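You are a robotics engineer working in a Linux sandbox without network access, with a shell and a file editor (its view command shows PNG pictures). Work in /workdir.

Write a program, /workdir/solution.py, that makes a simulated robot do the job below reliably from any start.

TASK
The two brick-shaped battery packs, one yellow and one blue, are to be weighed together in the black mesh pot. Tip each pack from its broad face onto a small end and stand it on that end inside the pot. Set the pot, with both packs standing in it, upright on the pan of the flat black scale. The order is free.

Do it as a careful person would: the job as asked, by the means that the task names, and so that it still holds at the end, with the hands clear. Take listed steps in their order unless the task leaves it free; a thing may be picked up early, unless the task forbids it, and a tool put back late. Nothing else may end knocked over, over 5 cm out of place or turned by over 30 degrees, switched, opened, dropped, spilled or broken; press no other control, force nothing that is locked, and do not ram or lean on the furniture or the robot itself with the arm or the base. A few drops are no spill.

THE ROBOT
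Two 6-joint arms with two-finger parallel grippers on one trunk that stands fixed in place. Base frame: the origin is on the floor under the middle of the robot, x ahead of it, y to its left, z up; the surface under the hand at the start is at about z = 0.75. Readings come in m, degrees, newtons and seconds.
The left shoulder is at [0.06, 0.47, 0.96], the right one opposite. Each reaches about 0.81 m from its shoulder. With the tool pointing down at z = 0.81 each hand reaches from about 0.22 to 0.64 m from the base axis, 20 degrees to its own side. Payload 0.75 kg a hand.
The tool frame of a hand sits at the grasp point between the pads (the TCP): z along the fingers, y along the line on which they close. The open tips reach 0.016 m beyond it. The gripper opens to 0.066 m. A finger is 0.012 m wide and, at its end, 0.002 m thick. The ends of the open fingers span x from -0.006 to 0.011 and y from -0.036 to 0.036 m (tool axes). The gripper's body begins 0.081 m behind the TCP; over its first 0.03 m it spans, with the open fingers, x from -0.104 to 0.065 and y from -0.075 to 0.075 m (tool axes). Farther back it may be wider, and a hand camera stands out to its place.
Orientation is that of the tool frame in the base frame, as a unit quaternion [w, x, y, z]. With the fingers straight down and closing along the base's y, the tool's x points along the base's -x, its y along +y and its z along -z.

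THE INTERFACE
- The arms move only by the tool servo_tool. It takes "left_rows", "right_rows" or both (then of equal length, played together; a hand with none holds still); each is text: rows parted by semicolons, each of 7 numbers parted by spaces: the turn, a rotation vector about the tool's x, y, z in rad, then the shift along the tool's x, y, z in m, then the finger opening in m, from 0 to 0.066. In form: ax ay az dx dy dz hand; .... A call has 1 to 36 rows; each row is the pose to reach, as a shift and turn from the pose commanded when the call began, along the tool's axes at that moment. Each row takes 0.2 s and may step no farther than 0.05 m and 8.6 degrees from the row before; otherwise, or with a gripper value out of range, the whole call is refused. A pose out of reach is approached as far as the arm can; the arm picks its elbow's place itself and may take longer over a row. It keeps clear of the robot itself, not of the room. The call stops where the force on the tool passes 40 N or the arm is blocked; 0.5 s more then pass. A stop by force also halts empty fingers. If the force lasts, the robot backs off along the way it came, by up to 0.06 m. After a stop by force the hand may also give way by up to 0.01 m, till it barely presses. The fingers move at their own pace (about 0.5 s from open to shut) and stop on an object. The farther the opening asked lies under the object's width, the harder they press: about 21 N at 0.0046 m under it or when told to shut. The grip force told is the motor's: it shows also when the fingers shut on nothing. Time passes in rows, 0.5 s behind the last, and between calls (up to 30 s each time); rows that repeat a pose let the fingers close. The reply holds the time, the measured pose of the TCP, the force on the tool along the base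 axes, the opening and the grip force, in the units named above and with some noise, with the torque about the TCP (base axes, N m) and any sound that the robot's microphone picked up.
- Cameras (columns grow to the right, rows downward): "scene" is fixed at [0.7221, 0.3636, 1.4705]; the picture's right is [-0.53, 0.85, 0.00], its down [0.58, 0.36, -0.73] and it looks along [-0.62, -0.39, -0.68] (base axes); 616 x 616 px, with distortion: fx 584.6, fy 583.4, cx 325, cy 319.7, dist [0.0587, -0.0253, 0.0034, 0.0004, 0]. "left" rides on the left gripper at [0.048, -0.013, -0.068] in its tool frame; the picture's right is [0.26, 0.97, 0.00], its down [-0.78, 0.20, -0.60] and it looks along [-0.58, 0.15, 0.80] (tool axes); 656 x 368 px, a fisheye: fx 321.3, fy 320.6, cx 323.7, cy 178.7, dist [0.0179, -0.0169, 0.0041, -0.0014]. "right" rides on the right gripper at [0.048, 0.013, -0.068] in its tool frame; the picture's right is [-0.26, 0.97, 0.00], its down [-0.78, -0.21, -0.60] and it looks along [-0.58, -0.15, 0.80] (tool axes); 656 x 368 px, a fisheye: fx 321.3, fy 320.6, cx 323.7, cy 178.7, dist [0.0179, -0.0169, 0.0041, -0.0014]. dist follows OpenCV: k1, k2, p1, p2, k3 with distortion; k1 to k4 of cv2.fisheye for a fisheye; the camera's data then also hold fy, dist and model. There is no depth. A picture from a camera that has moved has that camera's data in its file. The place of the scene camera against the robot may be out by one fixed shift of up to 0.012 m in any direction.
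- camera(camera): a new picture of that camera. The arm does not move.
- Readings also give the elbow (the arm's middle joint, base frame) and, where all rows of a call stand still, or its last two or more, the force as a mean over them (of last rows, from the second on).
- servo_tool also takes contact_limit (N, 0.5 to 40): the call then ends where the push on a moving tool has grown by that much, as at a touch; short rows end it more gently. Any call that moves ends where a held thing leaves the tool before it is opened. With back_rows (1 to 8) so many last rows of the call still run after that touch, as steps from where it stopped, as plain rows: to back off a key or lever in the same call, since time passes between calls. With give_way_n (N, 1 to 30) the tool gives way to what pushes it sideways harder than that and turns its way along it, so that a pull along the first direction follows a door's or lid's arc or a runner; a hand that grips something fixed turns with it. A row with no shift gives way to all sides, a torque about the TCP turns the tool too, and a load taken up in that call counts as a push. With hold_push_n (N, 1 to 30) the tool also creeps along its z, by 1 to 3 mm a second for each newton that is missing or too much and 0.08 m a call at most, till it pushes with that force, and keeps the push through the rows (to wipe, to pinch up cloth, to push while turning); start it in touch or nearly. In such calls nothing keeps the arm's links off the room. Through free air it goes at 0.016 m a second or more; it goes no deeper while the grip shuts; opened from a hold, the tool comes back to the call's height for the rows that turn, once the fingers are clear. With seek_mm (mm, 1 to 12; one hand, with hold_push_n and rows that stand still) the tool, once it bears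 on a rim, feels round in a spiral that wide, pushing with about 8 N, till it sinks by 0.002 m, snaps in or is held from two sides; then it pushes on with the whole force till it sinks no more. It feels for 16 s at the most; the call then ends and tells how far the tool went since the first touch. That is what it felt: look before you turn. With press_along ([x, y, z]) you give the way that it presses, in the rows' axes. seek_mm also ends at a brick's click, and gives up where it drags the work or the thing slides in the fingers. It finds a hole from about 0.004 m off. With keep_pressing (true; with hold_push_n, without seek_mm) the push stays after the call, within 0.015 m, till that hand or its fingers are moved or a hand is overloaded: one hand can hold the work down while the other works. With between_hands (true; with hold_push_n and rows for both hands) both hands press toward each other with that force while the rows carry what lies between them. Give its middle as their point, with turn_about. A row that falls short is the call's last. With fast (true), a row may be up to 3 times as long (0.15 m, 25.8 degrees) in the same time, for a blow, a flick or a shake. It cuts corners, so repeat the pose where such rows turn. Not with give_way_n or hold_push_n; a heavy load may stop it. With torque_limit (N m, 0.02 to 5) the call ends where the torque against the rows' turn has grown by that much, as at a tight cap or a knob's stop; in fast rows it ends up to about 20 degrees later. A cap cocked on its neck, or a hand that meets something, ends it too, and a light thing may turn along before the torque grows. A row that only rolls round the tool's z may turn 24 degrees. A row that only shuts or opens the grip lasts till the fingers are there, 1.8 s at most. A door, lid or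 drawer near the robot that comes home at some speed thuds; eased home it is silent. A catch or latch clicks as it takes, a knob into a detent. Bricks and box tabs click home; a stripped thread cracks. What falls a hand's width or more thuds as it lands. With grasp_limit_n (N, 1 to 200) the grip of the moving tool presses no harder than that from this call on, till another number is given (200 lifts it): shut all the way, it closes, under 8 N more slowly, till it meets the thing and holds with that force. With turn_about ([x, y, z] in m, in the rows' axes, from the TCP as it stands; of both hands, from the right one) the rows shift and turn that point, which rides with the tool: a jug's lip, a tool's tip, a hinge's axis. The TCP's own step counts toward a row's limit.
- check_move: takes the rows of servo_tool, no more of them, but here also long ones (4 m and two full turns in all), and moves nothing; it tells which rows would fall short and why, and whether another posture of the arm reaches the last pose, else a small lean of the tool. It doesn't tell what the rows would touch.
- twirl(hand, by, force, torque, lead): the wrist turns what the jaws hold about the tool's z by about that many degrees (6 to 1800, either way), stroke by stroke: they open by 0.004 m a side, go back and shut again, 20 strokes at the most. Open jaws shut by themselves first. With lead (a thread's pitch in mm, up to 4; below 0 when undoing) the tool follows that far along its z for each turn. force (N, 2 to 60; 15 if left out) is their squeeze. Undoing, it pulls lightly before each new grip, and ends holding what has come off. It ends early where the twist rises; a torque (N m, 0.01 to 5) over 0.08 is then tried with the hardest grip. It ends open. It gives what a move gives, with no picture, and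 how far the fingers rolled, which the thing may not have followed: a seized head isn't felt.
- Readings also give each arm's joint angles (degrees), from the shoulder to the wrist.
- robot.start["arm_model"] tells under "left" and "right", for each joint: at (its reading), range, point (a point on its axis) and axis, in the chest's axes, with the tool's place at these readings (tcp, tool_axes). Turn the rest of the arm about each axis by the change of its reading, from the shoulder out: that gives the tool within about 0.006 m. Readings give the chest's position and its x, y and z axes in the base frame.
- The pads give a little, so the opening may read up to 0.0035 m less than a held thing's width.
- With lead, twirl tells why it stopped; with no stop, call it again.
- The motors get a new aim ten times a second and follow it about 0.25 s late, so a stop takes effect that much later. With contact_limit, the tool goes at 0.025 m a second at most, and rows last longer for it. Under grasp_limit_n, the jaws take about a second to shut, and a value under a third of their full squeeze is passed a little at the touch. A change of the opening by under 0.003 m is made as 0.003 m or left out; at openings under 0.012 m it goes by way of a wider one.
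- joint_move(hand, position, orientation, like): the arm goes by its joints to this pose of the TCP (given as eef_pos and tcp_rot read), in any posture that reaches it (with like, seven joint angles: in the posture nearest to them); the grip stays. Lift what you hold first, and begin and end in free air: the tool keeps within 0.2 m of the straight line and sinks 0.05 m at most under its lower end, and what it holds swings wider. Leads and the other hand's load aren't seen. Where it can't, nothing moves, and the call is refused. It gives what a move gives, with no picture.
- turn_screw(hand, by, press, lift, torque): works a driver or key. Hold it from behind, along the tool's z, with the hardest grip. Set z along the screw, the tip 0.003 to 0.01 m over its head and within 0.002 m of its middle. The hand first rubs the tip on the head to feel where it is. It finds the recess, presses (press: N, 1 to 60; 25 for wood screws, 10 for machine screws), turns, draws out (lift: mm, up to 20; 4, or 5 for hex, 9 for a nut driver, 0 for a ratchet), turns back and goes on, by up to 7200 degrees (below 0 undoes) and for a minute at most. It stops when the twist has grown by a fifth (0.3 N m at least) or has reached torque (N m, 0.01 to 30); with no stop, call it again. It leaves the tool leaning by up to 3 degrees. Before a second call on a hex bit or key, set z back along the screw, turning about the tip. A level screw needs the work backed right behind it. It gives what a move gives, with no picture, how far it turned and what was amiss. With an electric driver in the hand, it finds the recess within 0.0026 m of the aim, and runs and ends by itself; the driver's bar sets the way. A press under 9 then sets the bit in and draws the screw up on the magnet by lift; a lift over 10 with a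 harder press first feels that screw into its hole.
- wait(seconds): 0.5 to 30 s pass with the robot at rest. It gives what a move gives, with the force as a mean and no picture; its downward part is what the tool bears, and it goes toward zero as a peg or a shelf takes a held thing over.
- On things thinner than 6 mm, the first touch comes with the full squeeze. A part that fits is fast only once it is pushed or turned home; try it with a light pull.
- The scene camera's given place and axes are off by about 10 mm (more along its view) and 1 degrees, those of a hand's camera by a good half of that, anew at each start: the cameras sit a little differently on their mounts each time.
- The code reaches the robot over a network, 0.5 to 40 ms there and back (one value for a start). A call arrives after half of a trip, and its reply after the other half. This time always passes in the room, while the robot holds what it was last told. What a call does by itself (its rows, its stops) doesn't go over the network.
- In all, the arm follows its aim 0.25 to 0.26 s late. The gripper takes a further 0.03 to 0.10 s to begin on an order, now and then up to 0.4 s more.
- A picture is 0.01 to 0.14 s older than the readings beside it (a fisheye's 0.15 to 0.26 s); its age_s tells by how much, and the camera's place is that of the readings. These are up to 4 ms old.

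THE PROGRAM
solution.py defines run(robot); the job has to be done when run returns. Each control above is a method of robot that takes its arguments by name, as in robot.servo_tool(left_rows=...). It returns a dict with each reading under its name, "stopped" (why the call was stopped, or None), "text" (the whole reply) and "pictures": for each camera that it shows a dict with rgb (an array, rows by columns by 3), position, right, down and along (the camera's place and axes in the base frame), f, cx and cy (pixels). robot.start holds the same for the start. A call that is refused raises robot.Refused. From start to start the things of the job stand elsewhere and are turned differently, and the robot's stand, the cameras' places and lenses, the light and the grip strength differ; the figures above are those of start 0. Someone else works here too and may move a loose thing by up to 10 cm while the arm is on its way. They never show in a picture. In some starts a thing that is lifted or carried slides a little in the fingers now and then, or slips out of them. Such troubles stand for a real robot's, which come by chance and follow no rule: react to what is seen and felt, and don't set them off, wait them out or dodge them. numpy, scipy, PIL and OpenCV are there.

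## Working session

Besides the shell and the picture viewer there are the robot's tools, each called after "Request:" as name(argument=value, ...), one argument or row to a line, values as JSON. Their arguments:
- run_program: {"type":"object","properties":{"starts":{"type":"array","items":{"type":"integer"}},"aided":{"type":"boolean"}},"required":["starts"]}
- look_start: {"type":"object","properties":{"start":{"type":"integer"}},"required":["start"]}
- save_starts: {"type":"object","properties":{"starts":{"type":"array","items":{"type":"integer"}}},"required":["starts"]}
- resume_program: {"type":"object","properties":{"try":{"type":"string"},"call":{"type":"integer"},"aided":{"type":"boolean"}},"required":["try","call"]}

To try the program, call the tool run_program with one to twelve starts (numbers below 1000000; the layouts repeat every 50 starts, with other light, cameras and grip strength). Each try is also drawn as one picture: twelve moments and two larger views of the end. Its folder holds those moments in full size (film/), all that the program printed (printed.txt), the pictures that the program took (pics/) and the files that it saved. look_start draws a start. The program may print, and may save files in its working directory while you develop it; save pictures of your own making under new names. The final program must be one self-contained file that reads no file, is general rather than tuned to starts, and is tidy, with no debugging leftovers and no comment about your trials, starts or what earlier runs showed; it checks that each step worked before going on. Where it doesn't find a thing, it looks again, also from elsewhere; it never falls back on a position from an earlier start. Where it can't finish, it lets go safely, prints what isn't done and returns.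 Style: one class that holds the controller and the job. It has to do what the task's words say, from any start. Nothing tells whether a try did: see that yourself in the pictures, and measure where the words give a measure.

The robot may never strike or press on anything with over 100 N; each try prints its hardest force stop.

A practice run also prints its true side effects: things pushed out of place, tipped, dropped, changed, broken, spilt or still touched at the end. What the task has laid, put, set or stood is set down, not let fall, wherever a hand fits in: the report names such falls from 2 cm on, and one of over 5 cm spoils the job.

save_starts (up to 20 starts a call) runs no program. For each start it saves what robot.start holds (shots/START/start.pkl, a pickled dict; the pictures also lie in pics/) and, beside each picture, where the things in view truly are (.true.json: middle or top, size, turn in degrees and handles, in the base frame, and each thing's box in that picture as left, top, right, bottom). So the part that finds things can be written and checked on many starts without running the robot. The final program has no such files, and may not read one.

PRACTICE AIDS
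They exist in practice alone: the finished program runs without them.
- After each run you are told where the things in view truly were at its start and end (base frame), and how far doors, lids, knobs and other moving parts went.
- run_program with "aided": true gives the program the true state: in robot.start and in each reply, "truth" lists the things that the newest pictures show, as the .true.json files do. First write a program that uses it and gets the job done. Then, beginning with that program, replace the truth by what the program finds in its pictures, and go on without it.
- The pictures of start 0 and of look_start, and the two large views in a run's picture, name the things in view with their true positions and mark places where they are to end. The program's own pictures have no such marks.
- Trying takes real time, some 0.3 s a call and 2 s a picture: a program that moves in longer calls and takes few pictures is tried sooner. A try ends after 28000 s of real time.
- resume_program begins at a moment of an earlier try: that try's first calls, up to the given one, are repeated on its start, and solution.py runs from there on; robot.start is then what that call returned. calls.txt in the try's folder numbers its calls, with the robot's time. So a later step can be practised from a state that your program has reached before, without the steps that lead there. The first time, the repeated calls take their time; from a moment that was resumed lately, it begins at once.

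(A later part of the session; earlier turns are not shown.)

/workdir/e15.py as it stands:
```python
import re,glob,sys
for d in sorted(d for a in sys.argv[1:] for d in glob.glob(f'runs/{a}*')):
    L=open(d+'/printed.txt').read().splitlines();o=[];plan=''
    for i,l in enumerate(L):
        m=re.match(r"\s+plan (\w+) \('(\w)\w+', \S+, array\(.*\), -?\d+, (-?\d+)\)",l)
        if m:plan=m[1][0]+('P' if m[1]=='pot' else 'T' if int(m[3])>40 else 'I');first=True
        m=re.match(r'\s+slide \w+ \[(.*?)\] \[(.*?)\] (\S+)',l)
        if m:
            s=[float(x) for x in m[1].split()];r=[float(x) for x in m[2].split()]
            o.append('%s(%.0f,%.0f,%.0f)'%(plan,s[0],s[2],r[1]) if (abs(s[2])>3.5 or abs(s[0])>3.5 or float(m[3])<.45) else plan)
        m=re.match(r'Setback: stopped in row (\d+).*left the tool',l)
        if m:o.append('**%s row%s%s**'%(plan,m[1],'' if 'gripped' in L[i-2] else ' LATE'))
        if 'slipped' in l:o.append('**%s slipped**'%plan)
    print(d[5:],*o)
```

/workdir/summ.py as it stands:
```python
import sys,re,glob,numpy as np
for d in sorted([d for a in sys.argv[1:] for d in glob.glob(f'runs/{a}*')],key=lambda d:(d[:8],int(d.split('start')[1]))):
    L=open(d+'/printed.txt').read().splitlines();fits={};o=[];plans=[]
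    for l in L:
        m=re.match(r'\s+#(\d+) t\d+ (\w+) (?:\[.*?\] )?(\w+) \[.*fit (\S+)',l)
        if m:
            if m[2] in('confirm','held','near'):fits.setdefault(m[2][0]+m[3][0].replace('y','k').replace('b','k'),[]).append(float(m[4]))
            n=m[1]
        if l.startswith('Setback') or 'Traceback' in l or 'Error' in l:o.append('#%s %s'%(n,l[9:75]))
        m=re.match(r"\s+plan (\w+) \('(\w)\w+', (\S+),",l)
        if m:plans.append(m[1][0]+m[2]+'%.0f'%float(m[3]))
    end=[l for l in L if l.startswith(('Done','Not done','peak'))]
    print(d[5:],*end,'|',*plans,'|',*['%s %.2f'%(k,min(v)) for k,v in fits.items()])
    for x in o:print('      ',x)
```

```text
truly, at the start (base frame, m): yellow battery pack middle [0.285, -0.329, 0.76], turned -138.0 degrees; pen pot top [0.244, 0.093, 0.754], turned -154.0 degrees; blue battery pack middle [0.277, 0.327, 0.76], turned -90.0 degrees; pen pot middle [0.244, 0.093, 0.799], turned -154.0 degrees; parts scale pan top [0.368, -0.12, 0.768], turned -90.0 degrees; brushless motor middle [0.499, 0.168, 0.762], turned -70.0 degrees; brushless motor middle [0.512, 0.119, 0.762], turned -25.0 degrees; brushless motor middle [0.549, 0.166, 0.762], turned 60.0 degrees; parts scale tare button middle [0.264, -0.175, 0.769], slid to -0.0 (shut 0.0, open 0.002); parts scale middle [0.35, -0.12, 0.759], turned -90.0 degrees; brushless motor middle [0.531, 0.074, 0.762], turned -170.0 degrees; insulating tape middle [0.632, 0.275, 0.759], turned -90.0 degrees; wireless mouse middle [0.614, 0.357, 0.765], turned -87.0 degrees; keypad enter key middle [0.584, 0.401, 0.756], slid to -0.0 (shut 0.0, open 0.001); orange propeller middle [0.505, 0.025, 0.753], turned -62.0 degrees; mouse menu button middle [0.641, 0.347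, 0.767], slid to -0.0 (shut 0.0, open 0.001)
truly, at the end (base frame, m): yellow battery pack middle [0.357, -0.103, 0.807], turned 124.0 degrees; pen pot top [0.372, -0.117, 0.772], turned -173.0 degrees; blue battery pack middle [0.386, -0.126, 0.807], turned -56.0 degrees; pen pot middle [0.372, -0.117, 0.817], turned -173.0 degrees; parts scale pan top [0.368, -0.12, 0.768], turned -90.0 degrees; drone frame middle [0.365, 0.687, 0.78], turned -90.0 degrees; parts scale tare button middle [0.264, -0.175, 0.769], slid to -0.0 (shut 0.0, open 0.002); parts scale middle [0.35, -0.12, 0.759], turned -90.0 degrees; brushless motor middle [0.499, 0.168, 0.762], turned -70.0 degrees
truly, parts that move: parts scale tare button slides from 0 (shut) to 2 (open) mm: -0 at the start, -0 to -0 on the way, -0 at the end; keypad enter key slides from 0 (shut) to 1 (open) mm: -0 at the start, -0 to -0 on the way, -0 at the end; mouse menu button slides from 0 (shut) to 1 (open) mm: -0 at the start, -0 to -0 on the way, -0 at the end; throttle dial turns from 0 (shut) to 180 (open) degrees: 0 at the start, 0 to 0 on the way, 0 at the end; printer door turns from 0 (shut) to 115 (open) degrees: 0 at the start, 0 to 0 on the way, 0 at the end; keypad point key slides from 0 (shut) to 1 (open) mm: -0 at the start, -0 to -0 on the way, -0 at the end; keypad zero key slides from 0 (shut) to 1 (open) mm: -0 at the start, -0 to -0 on the way, -0 at the end; right arrow key slides from 0 (shut) to 1 (open) mm: -0 at the start, -0 to -0 on the way, -0 at the end
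                                                                                                                                                                                                                                                                                                                                                                                                                                                                                                                                                                                                                                                                                                                                                                                                                                                                                                                                                                                                                                                                                                                                                                                                                                                                                                                                                                                                                                                                                                                                                                                                                                                                                                                                                                                                                                                                                                                                                                                                                                                                                                                                                                                                                                                                                                                                                                                                                                                                                                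                                                                                                  .

start 151: the program ran to its end; ended at 403 s after 198 calls; force stops 0; side effects: none; picture: runs/031_start151/film.png
truly, at the start (base frame, m): yellow battery pack middle [0.352, -0.354, 0.76], turned 12.0 degrees; pen pot top [0.391, 0.054, 0.754], turned 111.0 degrees; blue battery pack middle [0.373, 0.209, 0.76], turned 38.0 degrees; pen pot middle [0.391, 0.054, 0.799], turned 111.0 degrees; parts scale pan top [0.368, -0.12, 0.768], turned -90.0 degrees; parts scale tare button middle [0.264, -0.175, 0.769], slid to -0.0 (shut 0.0, open 0.002); brushless motor middle [0.499, 0.168, 0.762], turned -70.0 degrees; brushless motor middle [0.512, 0.119, 0.762], turned -25.0 degrees; parts scale middle [0.35, -0.12, 0.759], turned -90.0 degrees; orange propeller middle [0.505, 0.025, 0.753], turned -62.0 degrees; brushless motor middle [0.531, 0.074, 0.762], turned -170.0 degrees; brushless motor middle [0.549, 0.166, 0.762], turned 60.0 degrees; orange propeller middle [0.523, -0.023, 0.753], turned 13.0 degrees; usb stick middle [0.593, -0.005, 0.754], turned -75.0 degrees; steel parts dish middle [0.638, 0.1, 0.771], turned -90.0 degrees; insulating tape middle [0.632, 0.275, 0.759], turned -90.0 degrees
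truly, at the end (base frame, m): yellow battery pack middle [0.356, -0.104, 0.807], turned 171.0 degrees; pen pot top [0.366, -0.119, 0.772], turned 77.0 degrees; blue battery pack middle [0.38, -0.131, 0.807], turned -9.0 degrees; pen pot middle [0.366, -0.119, 0.817], turned 77.0 degrees; parts scale pan top [0.368, -0.12, 0.768], turned -90.0 degrees; parts scale tare button middle [0.264, -0.175, 0.769], slid to -0.0 (shut 0.0, open 0.002); parts scale middle [0.35, -0.12, 0.759], turned -90.0 degrees; wireless mouse middle [0.614, 0.357, 0.765], turned -87.0 degrees; brushless motor middle [0.499, 0.168, 0.762], turned -70.0 degrees; brushless motor middle [0.549, 0.166, 0.762], turned 60.0 degrees
truly, parts that move: parts scale tare button slides from 0 (shut) to 2 (open) mm: -0 at the start, -0 to -0 on the way, -0 at the end; keypad enter key slides from 0 (shut) to 1 (open) mm: -0 at the start, -0 to -0 on the way, -0 at the end; mouse menu button slides from 0 (shut) to 1 (open) mm: -0 at the start, -0 to -0 on the way, -0 at the end; throttle dial turns from 0 (shut) to 180 (open) degrees: 0 at the start, 0 to 0 on the way, 0 at the end; printer door turns from 0 (shut) to 115 (open) degrees: 0 at the start, 0 to 0 on the way, 0 at the end; keypad point key slides from 0 (shut) to 1 (open) mm: -0 at the start, -0 to -0 on the way, -0 at the end; keypad zero key slides from 0 (shut) to 1 (open) mm: -0 at the start, -0 to -0 on the way, -0 at the end; right arrow key slides from 0 (shut) to 1 (open) mm: -0 at the start, -0 to -0 on the way, -0 at the end
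                                                                                                                                                                                                                                                                                                                                                                                                                                                                                                                                                                                                                                                                                                                                                                                                                                                                                                                                                                                                                                                                                                                                                                                                                                                                                                                                                                                                                                                                                                                                                                                                                                                                                                                                                                                                                                                                                                                                                                                                                                                                                                                                                                                                                                                                                                                                                                                                                                                                                                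                                                                                                  .

start 152: the program ran to its end; ended at 409 s after 196 calls; force stops 0; side effects: none; picture: runs/031_start152/film.png
truly, at the start (base frame, m): yellow battery pack middle [0.346, -0.418, 0.76], turned -137.0 degrees; pen pot top [0.354, 0.183, 0.754], turned 15.0 degrees; blue battery pack middle [0.301, 0.342, 0.76], turned 93.0 degrees; pen pot middle [0.354, 0.183, 0.799], turned 15.0 degrees; parts scale pan top [0.368, -0.12, 0.768], turned -90.0 degrees; parts scale middle [0.35, -0.12, 0.759], turned -90.0 degrees; parts scale tare button middle [0.264, -0.175, 0.769], slid to -0.0 (shut 0.0, open 0.002); brushless motor middle [0.498, 0.168, 0.762], turned -70.0 degrees; brushless motor middle [0.512, 0.119, 0.762], turned -25.0 degrees; brushless motor middle [0.549, 0.166, 0.762], turned 60.0 degrees; orange propeller middle [0.523, -0.023, 0.753], turned 13.0 degrees; orange propeller middle [0.505, 0.025, 0.753], turned -62.0 degrees; brushless motor middle [0.531, 0.074, 0.762], turned -170.0 degrees; usb stick middle [0.593, -0.005, 0.754], turned -75.0 degrees; wireless mouse middle [0.614, 0.357, 0.765], turned -87.0 degrees; insulating tape middle [0.632, 0.275, 0.759], turned -90.0 degrees
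truly, at the end (base frame, m): yellow battery pack middle [0.387, -0.129, 0.807], turned -114.0 degrees; pen pot top [0.373, -0.119, 0.772], turned -44.0 degrees; blue battery pack middle [0.36, -0.107, 0.807], turned -114.0 degrees; pen pot middle [0.373, -0.119, 0.817], turned -44.0 degrees; parts scale pan top [0.368, -0.12, 0.768], turned -90.0 degrees; parts scale tare button middle [0.264, -0.175, 0.769], slid to -0.0 (shut 0.0, open 0.002); keypad zero key middle [0.573, 0.447, 0.755], slid to -0.0 (shut 0.0, open 0.001); keypad point key middle [0.574, 0.42, 0.755], slid to -0.0 (shut 0.0, open 0.001); keypad enter key middle [0.584, 0.401, 0.756], slid to -0.0 (shut 0.0, open 0.001); keypad one key middle [0.591, 0.457, 0.756], slid to -0.0 (shut 0.0, open 0.001); keypad two key middle [0.591, 0.439, 0.756], slid to -0.0 (shut 0.0, open 0.001); keypad three key middle [0.592, 0.42, 0.756], slid to -0.0 (shut 0.0, open 0.001); parts scale middle [0.35, -0.12, 0.759], turned -90.0 degrees; keypad four key middle [0.609, 0.458, 0.757], slid to -0.0 (shut 0.0, open 0.001); keypad five key middle [0.609, 0.439, 0.757], slid to -0.0 (shut 0.0, open 0.001); keypad six key middle [0.61, 0.421, 0.757], slid to -0.0 (shut 0.0, open 0.001)
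truly, parts that move: parts scale tare button slides from 0 (shut) to 2 (open) mm: -0 at the start, -0 to -0 on the way, -0 at the end; keypad enter key slides from 0 (shut) to 1 (open) mm: -0 at the start, -0 to -0 on the way, -0 at the end; mouse menu button slides from 0 (shut) to 1 (open) mm: -0 at the start, -0 to -0 on the way, -0 at the end; mouse main button slides from 0 (shut) to 1 (open) mm: -0 at the start, -0 to -0 on the way, -0 at the end; throttle dial turns from 0 (shut) to 180 (open) degrees: 0 at the start, 0 to 0 on the way, 0 at the end; printer door turns from 0 (shut) to 115 (open) degrees: 0 at the start, 0 to 0 on the way, 0 at the end; alcohol spray trigger turns from 0 (shut) to 20 (open) degrees: -0 at the start, -0 to -0 on the way, -0 at the end; keypad point key slides from 0 (shut) to 1 (open) mm: -0 at the start, -0 to -0 on the way, -0 at the end
                                                                                                                                                                                                                                                                                                                                                                                                                                                                                                                                                                                                                                                                                                                                                                                                                                                                                                                                                                                                                                                                                                                                                                                                                                                                                                                                                                                                                                                                                                                                                                 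                                                                                                                                                                                                                                                                                                                                                                                                                                                                                                                                                                                                                                                                                                                                                                                                                                                                                                                                                                                                                                 .

start 155: the program ran to its end; ended at 409 s after 200 calls; force stops 0; side effects: none; picture: runs/031_start155/film.png
truly, at the start (base frame, m): yellow battery pack middle [0.327, -0.41, 0.76], turned -6.0 degrees; pen pot top [0.238, 0.074, 0.754], turned -115.0 degrees; blue battery pack middle [0.475, 0.278, 0.76], turned -151.0 degrees; pen pot middle [0.238, 0.074, 0.799], turned -115.0 degrees; parts scale pan top [0.368, -0.17, 0.768], turned -90.0 degrees; parts scale middle [0.35, -0.17, 0.759], turned -90.0 degrees; parts scale tare button middle [0.264, -0.225, 0.769], slid to -0.0 (shut 0.0, open 0.002); orange propeller middle [0.523, -0.073, 0.753], turned 13.0 degrees; orange propeller middle [0.505, -0.025, 0.753], turned -62.0 degrees; brushless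 motor middle [0.499, 0.118, 0.762], turned -70.0 degrees; usb stick middle [0.593, -0.055, 0.754], turned -75.0 degrees; brushless motor middle [0.512, 0.069, 0.762], turned -25.0 degrees; brushless motor middle [0.531, 0.024, 0.762], turned -170.0 degrees; brushless motor middle [0.549, 0.116, 0.762], turned 60.0 degrees; throttle dial middle [0.682, -0.276, 0.787], turned to 0.0 degrees (shut 0.0, open 180.0); alcohol spray trigger middle [0.754, -0.065, 0.93], turned to -0.0 degrees (shut 0.0, open 20.0)
truly, at the end (base frame, m): yellow battery pack middle [0.357, -0.158, 0.807], turned -23.0 degrees; pen pot top [0.368, -0.171, 0.772], turned -133.0 degrees; blue battery pack middle [0.38, -0.185, 0.807], turned -23.0 degrees; pen pot middle [0.368, -0.171, 0.817], turned -133.0 degrees; parts scale pan top [0.368, -0.17, 0.768], turned -90.0 degrees; parts scale tare button middle [0.264, -0.225, 0.769], slid to -0.0 (shut 0.0, open 0.002); parts scale middle [0.35, -0.17, 0.759], turned -90.0 degrees; down arrow key middle [0.571, 0.45, 0.755], slid to -0.0 (shut 0.0, open 0.001); right arrow key middle [0.572, 0.431, 0.755], slid to -0.0 (shut 0.0, open 0.001); keypad zero key middle [0.573, 0.397, 0.755], slid to -0.0 (shut 0.0, open 0.001); keypad point key middle [0.574, 0.369, 0.755], slid to -0.0 (shut 0.0, open 0.001); up arrow key middle [0.589, 0.45, 0.756], slid to -0.0 (shut 0.0, open 0.001); keypad one key middle [0.591, 0.407, 0.756], slid to -0.0 (shut 0.0, open 0.001); keypad two key middle [0.591, 0.389, 0.756], slid to -0.0 (shut 0.0, open 0.001); keypad enter key middle [0.584, 0.351, 0.756], slid to -0.0 (shut 0.0, open 0.001); keypad three key middle [0.592, 0.37, 0.756], slid to -0.0 (shut 0.0, open 0.001)
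truly, parts that move: parts scale tare button slides from 0 (shut) to 2 (open) mm: -0 at the start, -0 to -0 on the way, -0 at the end; throttle dial turns from 0 (shut) to 180 (open) degrees: 0 at the start, 0 to 0 on the way, 0 at the end; alcohol spray trigger turns from 0 (shut) to 20 (open) degrees: -0 at the start, -0 to -0 on the way, -0 at the end; keypad enter key slides from 0 (shut) to 1 (open) mm: -0 at the start, -0 to -0 on the way, -0 at the end; keypad point key slides from 0 (shut) to 1 (open) mm: -0 at the start, -0 to -0 on the way, -0 at the end; mouse menu button slides from 0 (shut) to 1 (open) mm: -0 at the start, -0 to -0 on the way, -0 at the end; printer door turns from 0 (shut) to 115 (open) degrees: 0 at the start, 0 to 0 on the way, 0 at the end; keypad zero key slides from 0 (shut) to 1 (open) mm: -0 at the start, -0 to -0 on the way, -0 at the end
                                                                                                                                                                                                                                                                                                                                                                                                                                                                                                                                                                                                                                                                                                                                                                                                                                                                                                                                                                                                                                                                                                                                                                                                                                                                                                                                                                                                                                                                                                                                                                   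                                                                                                                                                                                                                                                                                                                                                                                                                                                                                                                                                                                                                                                                                                                                                                                                                                                                                                                                                                                                                               .

start 156: the program ran to its end; ended at 656 s after 319 calls; force stops 0; side effects: none; picture: runs/031_start156/film.png
truly, at the start (base frame, m): yellow battery pack middle [0.356, -0.269, 0.76], turned -30.0 degrees; pen pot top [0.392, 0.083, 0.754], turned 110.0 degrees; blue battery pack middle [0.398, 0.245, 0.76], turned 68.0 degrees; pen pot middle [0.392, 0.083, 0.799], turned 110.0 degrees; parts scale pan top [0.368, -0.12, 0.768], turned -90.0 degrees; parts scale middle [0.35, -0.12, 0.759], turned -90.0 degrees; parts scale tare button middle [0.264, -0.175, 0.769], slid to -0.0 (shut 0.0, open 0.002); brushless motor middle [0.499, 0.168, 0.762], turned -70.0 degrees; brushless motor middle [0.512, 0.119, 0.762], turned -25.0 degrees; brushless motor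 middle [0.549, 0.166, 0.762], turned 60.0 degrees; orange propeller middle [0.523, -0.023, 0.753], turned 13.0 degrees; brushless motor middle [0.531, 0.074, 0.762], turned -170.0 degrees; orange propeller middle [0.505, 0.025, 0.753], turned -62.0 degrees; usb stick middle [0.593, -0.005, 0.754], turned -75.0 degrees; throttle dial middle [0.682, -0.226, 0.787], turned to 0.0 degrees (shut 0.0, open 180.0); insulating tape middle [0.632, 0.275, 0.759], turned -90.0 degrees
truly, at the end (base frame, m): yellow battery pack middle [0.358, -0.109, 0.807], turned -98.0 degrees; pen pot top [0.37, -0.123, 0.772], turned 144.0 degrees; blue battery pack middle [0.384, -0.134, 0.807], turned -98.0 degrees; pen pot middle [0.37, -0.123, 0.817], turned 144.0 degrees; parts scale pan top [0.368, -0.12, 0.768], turned -90.0 degrees; vented cover middle [0.369, 0.67, 0.796], turned -90.0 degrees; drone frame middle [0.365, 0.687, 0.78], turned -90.0 degrees; parts scale tare button middle [0.264, -0.175, 0.769], slid to -0.0 (shut 0.0, open 0.002); parts scale middle [0.35, -0.12, 0.759], turned -90.0 degrees; brushless motor middle [0.499, 0.168, 0.762], turned -70.0 degrees; brushless motor middle [0.549, 0.166, 0.762], turned 60.0 degrees
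truly, parts that move: parts scale tare button slides from 0 (shut) to 2 (open) mm: -0 at the start, -0 to -0 on the way, -0 at the end; throttle dial turns from 0 (shut) to 180 (open) degrees: 0 at the start, 0 to 0 on the way, 0 at the end; keypad enter key slides from 0 (shut) to 1 (open) mm: -0 at the start, -0 to -0 on the way, -0 at the end; mouse menu button slides from 0 (shut) to 1 (open) mm: -0 at the start, -0 to -0 on the way, -0 at the end; printer door turns from 0 (shut) to 115 (open) degrees: 0 at the start, 0 to 0 on the way, 0 at the end; alcohol spray trigger turns from 0 (shut) to 20 (open) degrees: -0 at the start, -0 to -0 on the way, -0 at the end; keypad point key slides from 0 (shut) to 1 (open) mm: -0 at the start, -0 to -0 on the way, -0 at the end; keypad zero key slides from 0 (shut) to 1 (open) mm: -0 at the start, -0 to -0 on the way, -0 at the end
                                                                                                                                                                                                                                                                                                                                                                                                                                                                                                                                                                                                                                                                                                                                                                                                                                                                                                                                                                                                                                                                                                                                                                                                                                                                                                                                                                                                                                                                                                                                                                   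                                                                                                                                                                                                                                                                                                                                                                                                                                                                                                                                                                                                                                                                                                                                                                                                                                                                                                                                                                                                                               .

start 157: the program ran to its end; ended at 388 s after 194 calls; force stops 0; side effects: none; picture: runs/031_start157/film.png
truly, at the start (base frame, m): yellow battery pack middle [0.311, -0.424, 0.76], turned -114.0 degrees; blue battery pack middle [0.295, 0.112, 0.76], turned -61.0 degrees; pen pot middle [0.424, 0.006, 0.799], turned 26.0 degrees; parts scale pan top [0.418, -0.17, 0.768], turned -90.0 degrees; parts scale tare button middle [0.314, -0.225, 0.769], slid to -0.0 (shut 0.0, open 0.002); parts scale middle [0.4, -0.17, 0.759], turned -90.0 degrees; brushless motor middle [0.562, 0.069, 0.762], turned -25.0 degrees; brushless motor middle [0.549, 0.118, 0.762], turned -70.0 degrees; orange propeller middle [0.555, -0.025, 0.753], turned -62.0 degrees; brushless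 motor middle [0.581, 0.024, 0.762], turned -170.0 degrees; orange propeller middle [0.573, -0.073, 0.753], turned 13.0 degrees; brushless motor middle [0.599, 0.116, 0.762], turned 60.0 degrees
truly, at the end (base frame, m): yellow battery pack middle [0.446, -0.181, 0.807], turned -67.0 degrees; blue battery pack middle [0.417, -0.155, 0.807], turned 114.0 degrees; pen pot middle [0.431, -0.167, 0.817], turned 6.0 degrees; parts scale tare button middle [0.314, -0.225, 0.769], slid to -0.0 (shut 0.0, open 0.002); parts scale middle [0.4, -0.17, 0.759], turned -90.0 degrees
truly, parts that move: parts scale tare button slides from 0 (shut) to 2 (open) mm: -0 at the start, -0 to -0 on the way, -0 at the end; keypad point key slides from 0 (shut) to 1 (open) mm: -0 at the start, -0 to -0 on the way, -0 at the end; keypad enter key slides from 0 (shut) to 1 (open) mm: -0 at the start, -0 to -0 on the way, -0 at the end; keypad three key slides from 0 (shut) to 1 (open) mm: -0 at the start, -0 to -0 on the way, -0 at the end; mouse menu button slides from 0 (shut) to 1 (open) mm: -0 at the start, -0 to -0 on the way, -0 at the end; throttle dial turns from 0 (shut) to 180 (open) degrees: 0 at the start, 0 to 0 on the way, 0 at the end; printer door turns from 0 (shut) to 115 (open) degrees: 0 at the start, 0 to 0 on the way, 0 at the end; mouse main button slides from 0 (shut) to 1 (open) mm: -0 at the start, -0 to -0 on the way, -0 at the end
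                                                                                                                                                                                                                                                                                                                                                                                                                                                                                                                                                                                                                                                                                                                                                                                                                                                                                                                                                                                                                                                                                                                                                                                                                                                                                                                                                                                                                                                                                                                                                                                                                                                                                                                                                                                                                                                                                                                                                                                                                                                                                                                                                                                                                                                                                                                                                                                                                                                                                                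                                                                                                  .

start 158: the program ran to its end; ended at 395 s after 194 calls; force stops 0; side effects: none; picture: runs/031_start158/film.png
truly, at the start (base frame, m): yellow battery pack middle [0.31, -0.41, 0.76], turned 137.0 degrees; pen pot top [0.289, 0.145, 0.754], turned -179.0 degrees; blue battery pack middle [0.447, 0.354, 0.76], turned 65.0 degrees; pen pot middle [0.289, 0.145, 0.799], turned -179.0 degrees; parts scale pan top [0.368, -0.12, 0.768], turned -90.0 degrees; parts scale tare button middle [0.264, -0.175, 0.769], slid to -0.0 (shut 0.0, open 0.002); parts scale middle [0.35, -0.12, 0.759], turned -90.0 degrees; brushless motor middle [0.498, 0.168, 0.762], turned -70.0 degrees; orange propeller middle [0.523, -0.023, 0.753], turned 13.0 degrees; brushless motor middle [0.512, 0.119, 0.762], turned -25.0 degrees; orange propeller middle [0.505, 0.025, 0.753], turned -62.0 degrees; brushless motor middle [0.549, 0.166, 0.762], turned 60.0 degrees; brushless motor middle [0.531, 0.074, 0.762], turned -170.0 degrees; usb stick middle [0.593, -0.005, 0.754], turned -75.0 degrees; throttle dial middle [0.682, -0.226, 0.787], turned to 0.0 degrees (shut 0.0, open 180.0)
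truly, at the end (base frame, m): yellow battery pack middle [0.386, -0.13, 0.807], turned 152.0 degrees; pen pot top [0.372, -0.119, 0.772], turned -144.0 degrees; blue battery pack middle [0.358, -0.107, 0.807], turned 152.0 degrees; pen pot middle [0.372, -0.119, 0.817], turned -144.0 degrees; parts scale pan top [0.368, -0.12, 0.768], turned -90.0 degrees; drone frame middle [0.365, 0.687, 0.78], turned -90.0 degrees; parts scale tare button middle [0.264, -0.175, 0.769], slid to -0.0 (shut 0.0, open 0.002); keypad point key middle [0.574, 0.42, 0.755], slid to -0.0 (shut 0.0, open 0.001); keypad enter key middle [0.584, 0.401, 0.756], slid to -0.0 (shut 0.0, open 0.001); keypad three key middle [0.592, 0.42, 0.756], slid to -0.0 (shut 0.0, open 0.001); parts scale middle [0.35, -0.12, 0.759], turned -90.0 degrees; keypad plus key middle [0.611, 0.402, 0.757], slid to -0.0 (shut 0.0, open 0.001); wireless mouse middle [0.614, 0.357, 0.765], turned -87.0 degrees; brushless motor middle [0.498, 0.168, 0.762], turned -70.0 degrees; keypad minus key middle [0.629, 0.403, 0.758], slid to -0.0 (shut 0.0, open 0.001); mouse main button middle [0.639, 0.371, 0.768], slid to -0.0 (shut 0.0, open 0.001)
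truly, parts that move: parts scale tare button slides from 0 (shut) to 2 (open) mm: -0 at the start, -0 to -0 on the way, -0 at the end; throttle dial turns from 0 (shut) to 180 (open) degrees: 0 at the start, 0 to 0 on the way, 0 at the end; mouse menu button slides from 0 (shut) to 1 (open) mm: -0 at the start, -0 to -0 on the way, -0 at the end; keypad enter key slides from 0 (shut) to 1 (open) mm: -0 at the start, -0 to -0 on the way, -0 at the end; printer door turns from 0 (shut) to 115 (open) degrees: 0 at the start, 0 to 0 on the way, 0 at the end; alcohol spray trigger turns from 0 (shut) to 20 (open) degrees: -0 at the start, -0 to -0 on the way, -0 at the end; keypad point key slides from 0 (shut) to 1 (open) mm: -0 at the start, -0 to -0 on the way, -0 at the end; keypad zero key slides from 0 (shut) to 1 (open) mm: -0 at the start, -0 to -0 on the way, -0 at the end
                                                                                                                                                                                                                                                                                                                                                                                                                                                                                                                                                                                                                                                                                                                                                                                                                                                                                                                                                                                                                                                                                                                                                                                                                                                                                                                                                                                                                                                                                                                                                                   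                                                                                                                                                                                                                                                                                                                                                                                                                                                                                                                                                                                                                                                                                                                                                                                                                                                                                                                                                                                                                               .

start 160: the program ran to its end; ended at 402 s after 194 calls; force stops 0; side effects: none; picture: runs/031_start160/film.png
truly, at the start (base frame, m): yellow battery pack middle [0.345, -0.383, 0.76], turned -22.0 degrees; pen pot top [0.275, 0.207, 0.754], turned -7.0 degrees; blue battery pack middle [0.356, 0.333, 0.76], turned 175.0 degrees; pen pot middle [0.275, 0.207, 0.799], turned -7.0 degrees; parts scale pan top [0.368, -0.12, 0.768], turned -90.0 degrees; parts scale middle [0.35, -0.12, 0.759], turned -90.0 degrees; parts scale tare button middle [0.264, -0.175, 0.769], slid to -0.0 (shut 0.0, open 0.002); orange propeller middle [0.523, -0.023, 0.753], turned 13.0 degrees; orange propeller middle [0.505, 0.025, 0.753], turned -62.0 degrees; brushless motor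 middle [0.531, 0.074, 0.762], turned -170.0 degrees; brushless motor middle [0.512, 0.119, 0.762], turned -25.0 degrees; usb stick middle [0.593, -0.005, 0.754], turned -75.0 degrees; brushless motor middle [0.499, 0.168, 0.762], turned -70.0 degrees; brushless motor middle [0.549, 0.166, 0.762], turned 60.0 degrees; steel parts dish middle [0.638, 0.1, 0.771], turned -90.0 degrees; alcohol spray trigger middle [0.754, -0.015, 0.93], turned to -0.0 degrees (shut 0.0, open 20.0)
truly, at the end (base frame, m): yellow battery pack middle [0.377, -0.129, 0.807], turned 165.0 degrees; pen pot top [0.367, -0.117, 0.772], turned 56.0 degrees; blue battery pack middle [0.355, -0.103, 0.807], turned -15.0 degrees; pen pot middle [0.367, -0.117, 0.817], turned 56.0 degrees; parts scale pan top [0.368, -0.12, 0.768], turned -90.0 degrees; parts scale tare button middle [0.264, -0.175, 0.769], slid to -0.0 (shut 0.0, open 0.002); keypad zero key middle [0.573, 0.447, 0.755], slid to -0.0 (shut 0.0, open 0.001); keypad enter key middle [0.584, 0.401, 0.756], slid to -0.0 (shut 0.0, open 0.001); keypad one key middle [0.591, 0.457, 0.756], slid to -0.0 (shut 0.0, open 0.001); keypad four key middle [0.609, 0.458, 0.757], slid to -0.0 (shut 0.0, open 0.001); parts scale middle [0.35, -0.12, 0.759], turned -90.0 degrees; keypad plus key middle [0.611, 0.402, 0.757], slid to -0.0 (shut 0.0, open 0.001); wireless mouse middle [0.614, 0.357, 0.765], turned -87.0 degrees; brushless motor middle [0.499, 0.168, 0.762], turned -70.0 degrees; keypad seven key middle [0.627, 0.458, 0.758], slid to -0.0 (shut 0.0, open 0.001); keypad minus key middle [0.629, 0.403, 0.758], slid to -0.0 (shut 0.0, open 0.001)
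truly, parts that move: parts scale tare button slides from 0 (shut) to 2 (open) mm: -0 at the start, -0 to -0 on the way, -0 at the end; alcohol spray trigger turns from 0 (shut) to 20 (open) degrees: -0 at the start, -0 to -0 on the way, -0 at the end; keypad enter key slides from 0 (shut) to 1 (open) mm: -0 at the start, -0 to -0 on the way, -0 at the end; mouse menu button slides from 0 (shut) to 1 (open) mm: -0 at the start, -0 to -0 on the way, -0 at the end; throttle dial turns from 0 (shut) to 180 (open) degrees: 0 at the start, 0 to 0 on the way, 0 at the end; printer door turns from 0 (shut) to 115 (open) degrees: 0 at the start, 0 to 0 on the way, 0 at the end; keypad point key slides from 0 (shut) to 1 (open) mm: -0 at the start, -0 to -0 on the way, -0 at the end; keypad zero key slides from 0 (shut) to 1 (open) mm: -0 at the start, -0 to -0 on the way, -0 at the end
                                                                                                                                                                                                                                                                                                                                                                                                                                                                                                                                                                                                                                                                                                                                                                                                                                                                                                                                                                                                                                                                                                                                                                                                                                                                                                                                                                                                                                                                                                                                                                   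                                                                                                                                                                                                                                                                                                                                                                                                                                                                                                                                                                                                                                                                                                                                                                                                                                                                                                                                                                                                                               .

start 161: the program ran to its end; ended at 408 s after 207 calls; force stops 0; side effects: none; picture: runs/031_start161/film.png
truly, at the start (base frame, m): yellow battery pack middle [0.469, -0.284, 0.76], turned 80.0 degrees; pen pot top [0.403, 0.227, 0.754], turned -66.0 degrees; blue battery pack middle [0.45, 0.339, 0.76], turned 132.0 degrees; pen pot middle [0.403, 0.227, 0.799], turned -66.0 degrees; parts scale pan top [0.368, -0.07, 0.768], turned -90.0 degrees; parts scale middle [0.35, -0.07, 0.759], turned -90.0 degrees; parts scale tare button middle [0.264, -0.125, 0.769], slid to -0.0 (shut 0.0, open 0.002); orange propeller middle [0.523, 0.027, 0.753], turned 13.0 degrees; orange propeller middle [0.505, 0.075, 0.753], turned -62.0 degrees; brushless motor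 middle [0.499, 0.218, 0.762], turned -70.0 degrees; brushless motor middle [0.512, 0.169, 0.762], turned -25.0 degrees; brushless motor middle [0.531, 0.124, 0.762], turned -170.0 degrees; usb stick middle [0.593, 0.045, 0.754], turned -75.0 degrees; brushless motor middle [0.549, 0.216, 0.762], turned 60.0 degrees; throttle dial middle [0.682, -0.176, 0.787], turned to 0.0 degrees (shut 0.0, open 180.0); wireless mouse middle [0.614, 0.407, 0.765], turned -87.0 degrees
truly, at the end (base frame, m): yellow battery pack middle [0.388, -0.084, 0.807], turned 144.0 degrees; pen pot top [0.376, -0.073, 0.772], turned -148.0 degrees; blue battery pack middle [0.361, -0.059, 0.807], turned 144.0 degrees; pen pot middle [0.376, -0.073, 0.817], turned -148.0 degrees; parts scale pan top [0.368, -0.07, 0.768], turned -90.0 degrees; brushless motor middle [0.499, 0.218, 0.762], turned -70.0 degrees; parts scale tare button middle [0.264, -0.125, 0.769], slid to -0.0 (shut 0.0, open 0.002); brushless motor middle [0.512, 0.169, 0.762], turned -25.0 degrees; brushless motor middle [0.549, 0.216, 0.762], turned 60.0 degrees; insulating tape middle [0.632, 0.325, 0.759], turned -90.0 degrees; parts scale middle [0.35, -0.07, 0.759], turned -90.0 degrees; pliers middle [0.583, -0.678, 0.758], turned -22.0 degrees; printer door middle [0.695, -0.572, 0.915], turned to 0.0 degrees (shut 0.0, open 115.0)
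truly, parts that move: parts scale tare button slides from 0 (shut) to 2 (open) mm: -0 at the start, -0 to -0 on the way, -0 at the end; throttle dial turns from 0 (shut) to 180 (open) degrees: 0 at the start, 0 to 0 on the way, 0 at the end; printer door turns from 0 (shut) to 115 (open) degrees: 0 at the start, 0 to 0 on the way, 0 at the end; alcohol spray trigger turns from 0 (shut) to 20 (open) degrees: -0 at the start, -0 to -0 on the way, -0 at the end; charger start button slides from 0 (shut) to 2 (open) mm: -0 at the start, -0 to -0 on the way, -0 at the end; keypad point key slides from 0 (shut) to 1 (open) mm: -0 at the start, -0 to -0 on the way, -0 at the end; keypad enter key slides from 0 (shut) to 1 (open) mm: -0 at the start, -0 to -0 on the way, -0 at the end; keypad zero key slides from 0 (shut) to 1 (open) mm: -0 at the start, -0 to -0 on the way, -0 at the end
                                                                                                                                                                                                                                                                                                                                                                                                                                                                                                                                                                                                                                                                                                                                                                                                                                                                                                                                                                                                                                                                                                                                                                                                                                                                                                                                                                                                                                                                                                                                                                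                                                                                                                                                                                                                                                                                                                                                                                                                                                                                                                                                                                                                                                                                                                                                                                                                                                                                                                                                                                                                                  .

start 162: the program ran to its end; ended at 408 s after 199 calls; force stops 0; side effects: none; picture: runs/031_start162/film.png
truly, at the start (base frame, m): yellow battery pack middle [0.361, -0.354, 0.76], turned 102.0 degrees; pen pot top [0.289, 0.156, 0.754], turned 172.0 degrees; blue battery pack middle [0.433, 0.198, 0.76], turned -138.0 degrees; pen pot middle [0.289, 0.156, 0.799], turned 172.0 degrees; parts scale pan top [0.368, -0.12, 0.768], turned -90.0 degrees; parts scale middle [0.35, -0.12, 0.759], turned -90.0 degrees; parts scale tare button middle [0.264, -0.175, 0.769], slid to -0.0 (shut 0.0, open 0.002); orange propeller middle [0.523, -0.023, 0.753], turned 13.0 degrees; brushless motor middle [0.499, 0.168, 0.762], turned -70.0 degrees; throttle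 dial middle [0.682, -0.226, 0.787], turned to 0.0 degrees (shut 0.0, open 180.0); brushless motor middle [0.512, 0.119, 0.762], turned -25.0 degrees; orange propeller middle [0.505, 0.025, 0.753], turned -62.0 degrees; brushless motor middle [0.549, 0.166, 0.762], turned 60.0 degrees; brushless motor middle [0.531, 0.074, 0.762], turned -170.0 degrees; usb stick middle [0.593, -0.005, 0.754], turned -75.0 degrees; alcohol spray trigger middle [0.754, -0.015, 0.93], turned to -0.0 degrees (shut 0.0, open 20.0)
truly, at the end (base frame, m): yellow battery pack middle [0.362, -0.109, 0.807], turned 145.0 degrees; pen pot top [0.376, -0.122, 0.772], turned -157.0 degrees; blue battery pack middle [0.39, -0.131, 0.807], turned -35.0 degrees; pen pot middle [0.376, -0.122, 0.817], turned -157.0 degrees; parts scale pan top [0.368, -0.12, 0.768], turned -90.0 degrees; parts scale tare button middle [0.264, -0.175, 0.769], slid to -0.0 (shut 0.0, open 0.002); parts scale middle [0.35, -0.12, 0.759], turned -90.0 degrees; brushless motor middle [0.499, 0.168, 0.762], turned -70.0 degrees; brushless motor middle [0.549, 0.166, 0.762], turned 60.0 degrees
truly, parts that move: parts scale tare button slides from 0 (shut) to 2 (open) mm: -0 at the start, -0 to -0 on the way, -0 at the end; throttle dial turns from 0 (shut) to 180 (open) degrees: 0 at the start, 0 to 0 on the way, 0 at the end; alcohol spray trigger turns from 0 (shut) to 20 (open) degrees: -0 at the start, -0 to -0 on the way, -0 at the end; mouse menu button slides from 0 (shut) to 1 (open) mm: -0 at the start, -0 to -0 on the way, -0 at the end; keypad enter key slides from 0 (shut) to 1 (open) mm: -0 at the start, -0 to -0 on the way, -0 at the end; printer door turns from 0 (shut) to 115 (open) degrees: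 0 at the start, 0 to 0 on the way, 0 at the end; keypad point key slides from 0 (shut) to 1 (open) mm: -0 at the start, -0 to -0 on the way, -0 at the end; keypad zero key slides from 0 (shut) to 1 (open) mm: -0 at the start, -0 to -0 on the way, -0 at the end
                                                                                                                                                                                                                                                                                                                                                                                                                                                                                                                                                                                                                                                                                                                                                                                                                                                                                                                                                                                                                                                                                                                                                                                                                                                                                                                                                                                                                                                                                                                                                                                                                                                                                                                                                                                                                                                                                                                                                                                                                                                                                                                                                                                                                          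                                                                                                                                                                                                                                                                                                                                                                        .
```

```bash
cd /workdir && python summ.py 031; python e15.py 031
```

```text
031_start69 Done. peak MB 358 | pl2 pr1 bl3 br1 yr2 yr0 | cp 0.26 hp 0.63 cs 0.50 ck 0.61 hk 0.61
       #89 the pot isn't where it was
031_start119 Done. peak MB 367 | pl2 bl3 br1 yr2 yr0 | cp 0.53 hp 0.40 cs 0.51 ck 0.60 hk 0.57
031_start150 Done. peak MB 364 | pr1 pr0 bl2 br0 yr2 yr0 | cp 0.25 hp 0.67 cs 0.49 ck 0.52 hk 0.61
       #88 the pot has been moved
031_start151 Done. peak MB 374 | pr1 bl2 br0 yr1 yr0 | cp 0.55 hp 0.49 cs 0.47 ck 0.54 hk 0.59
031_start152 Done. peak MB 372 | pl3 bl2 br0 yr1 yr0 | cp 0.53 hp 0.44 cs 0.63 ck 0.60 hk 0.56
031_start155 Done. peak MB 367 | pr1 pr0 bl2 br0 yr2 yr0 | cp 0.17 hp 0.58 cs 0.49 ck 0.56 hk 0.60
       #86 the pot has been moved
031_start156 Done. peak MB 369 | pr3 pr3 bl2 bl2 br1 bl6 bl2 br0 br0 br0 br0 yr1 yr0 | cp 0.19 hp 0.57 cs 0.47 ck 0.23 hk 0.58
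       #88 the pot isn't where it was
       #117 stopped in row 10 (left hand): the held thing left the tool; the c
       #154 stopped in row 7 (right hand): the held thing left the tool; the c
       #210 stopped in row 7 (right hand): the held thing left the tool; the c
       #223 stopped in row 7 (right hand): the held thing left the tool; the c
       #236 stopped in row 7 (right hand): the held thing left the tool; the c
031_start157 Done. peak MB 369 | pr1 bl1 br0 yr2 yr0 | cp 0.53 hp 0.68 cs 0.60 ck 0.60 hk 0.61
031_start158 Done. peak MB 366 | pr3 bl2 br1 yr2 yr0 | cp 0.60 hp 0.57 cs 0.74 ck 0.60 hk 0.60
031_start160 Done. peak MB 371 | pl3 bl2 br0 yr1 yr0 | cp 0.57 hp 0.56 cs 0.62 ck 0.65 hk 0.59
031_start161 Done. peak MB 368 | pl2 bl3 br1 yr1 yr0 | cp 0.47 hp 0.56 cs 0.65 ck 0.55 hk 0.56
031_start162 Done. peak MB 370 | pr3 bl2 br0 yr1 yr0 | cp 0.57 hp 0.58 cs 0.53 ck 0.49 hk 0.61
031_start119 pP(-5,-1,-2) pP(-7,-2,-1) bT bT bI bI yT yT yI yI
031_start150 pP pP bT bT bI bI yT yT yI yI
031_start151 pP pP bT bT bI bI yT yT yI yI
031_start152 pP pP(-0,0,0) bT bT bI bI yT yT yI yI
031_start155 pP pP bT bT bI bI yT yT yI yI
031_start156 pP pP **bT row10** bT(4,-2,-3) bT bI **bI row7 LATE** bI bI bT bT **bI row7** **bI row7** **bI row7** bI bI yT yT yI yI
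031_start157 pP(5,5,-0) pP bT bT bI bI yT yT yI yI
031_start158 pP pP bT bT(1,4,-1) bI bI(-2,4,-2) yT yT yI yI
031_start160 pP pP bT bT bI bI yT yT yI yI
031_start161 pP(0,10,-1) pP bT bT bI bI yT yT yI yI
031_start162 pP pP bT bT bI bI yT yT yI yI
031_start69 pP pP bT bT bI(-1,4,-0) bI yT yT yI yI
```

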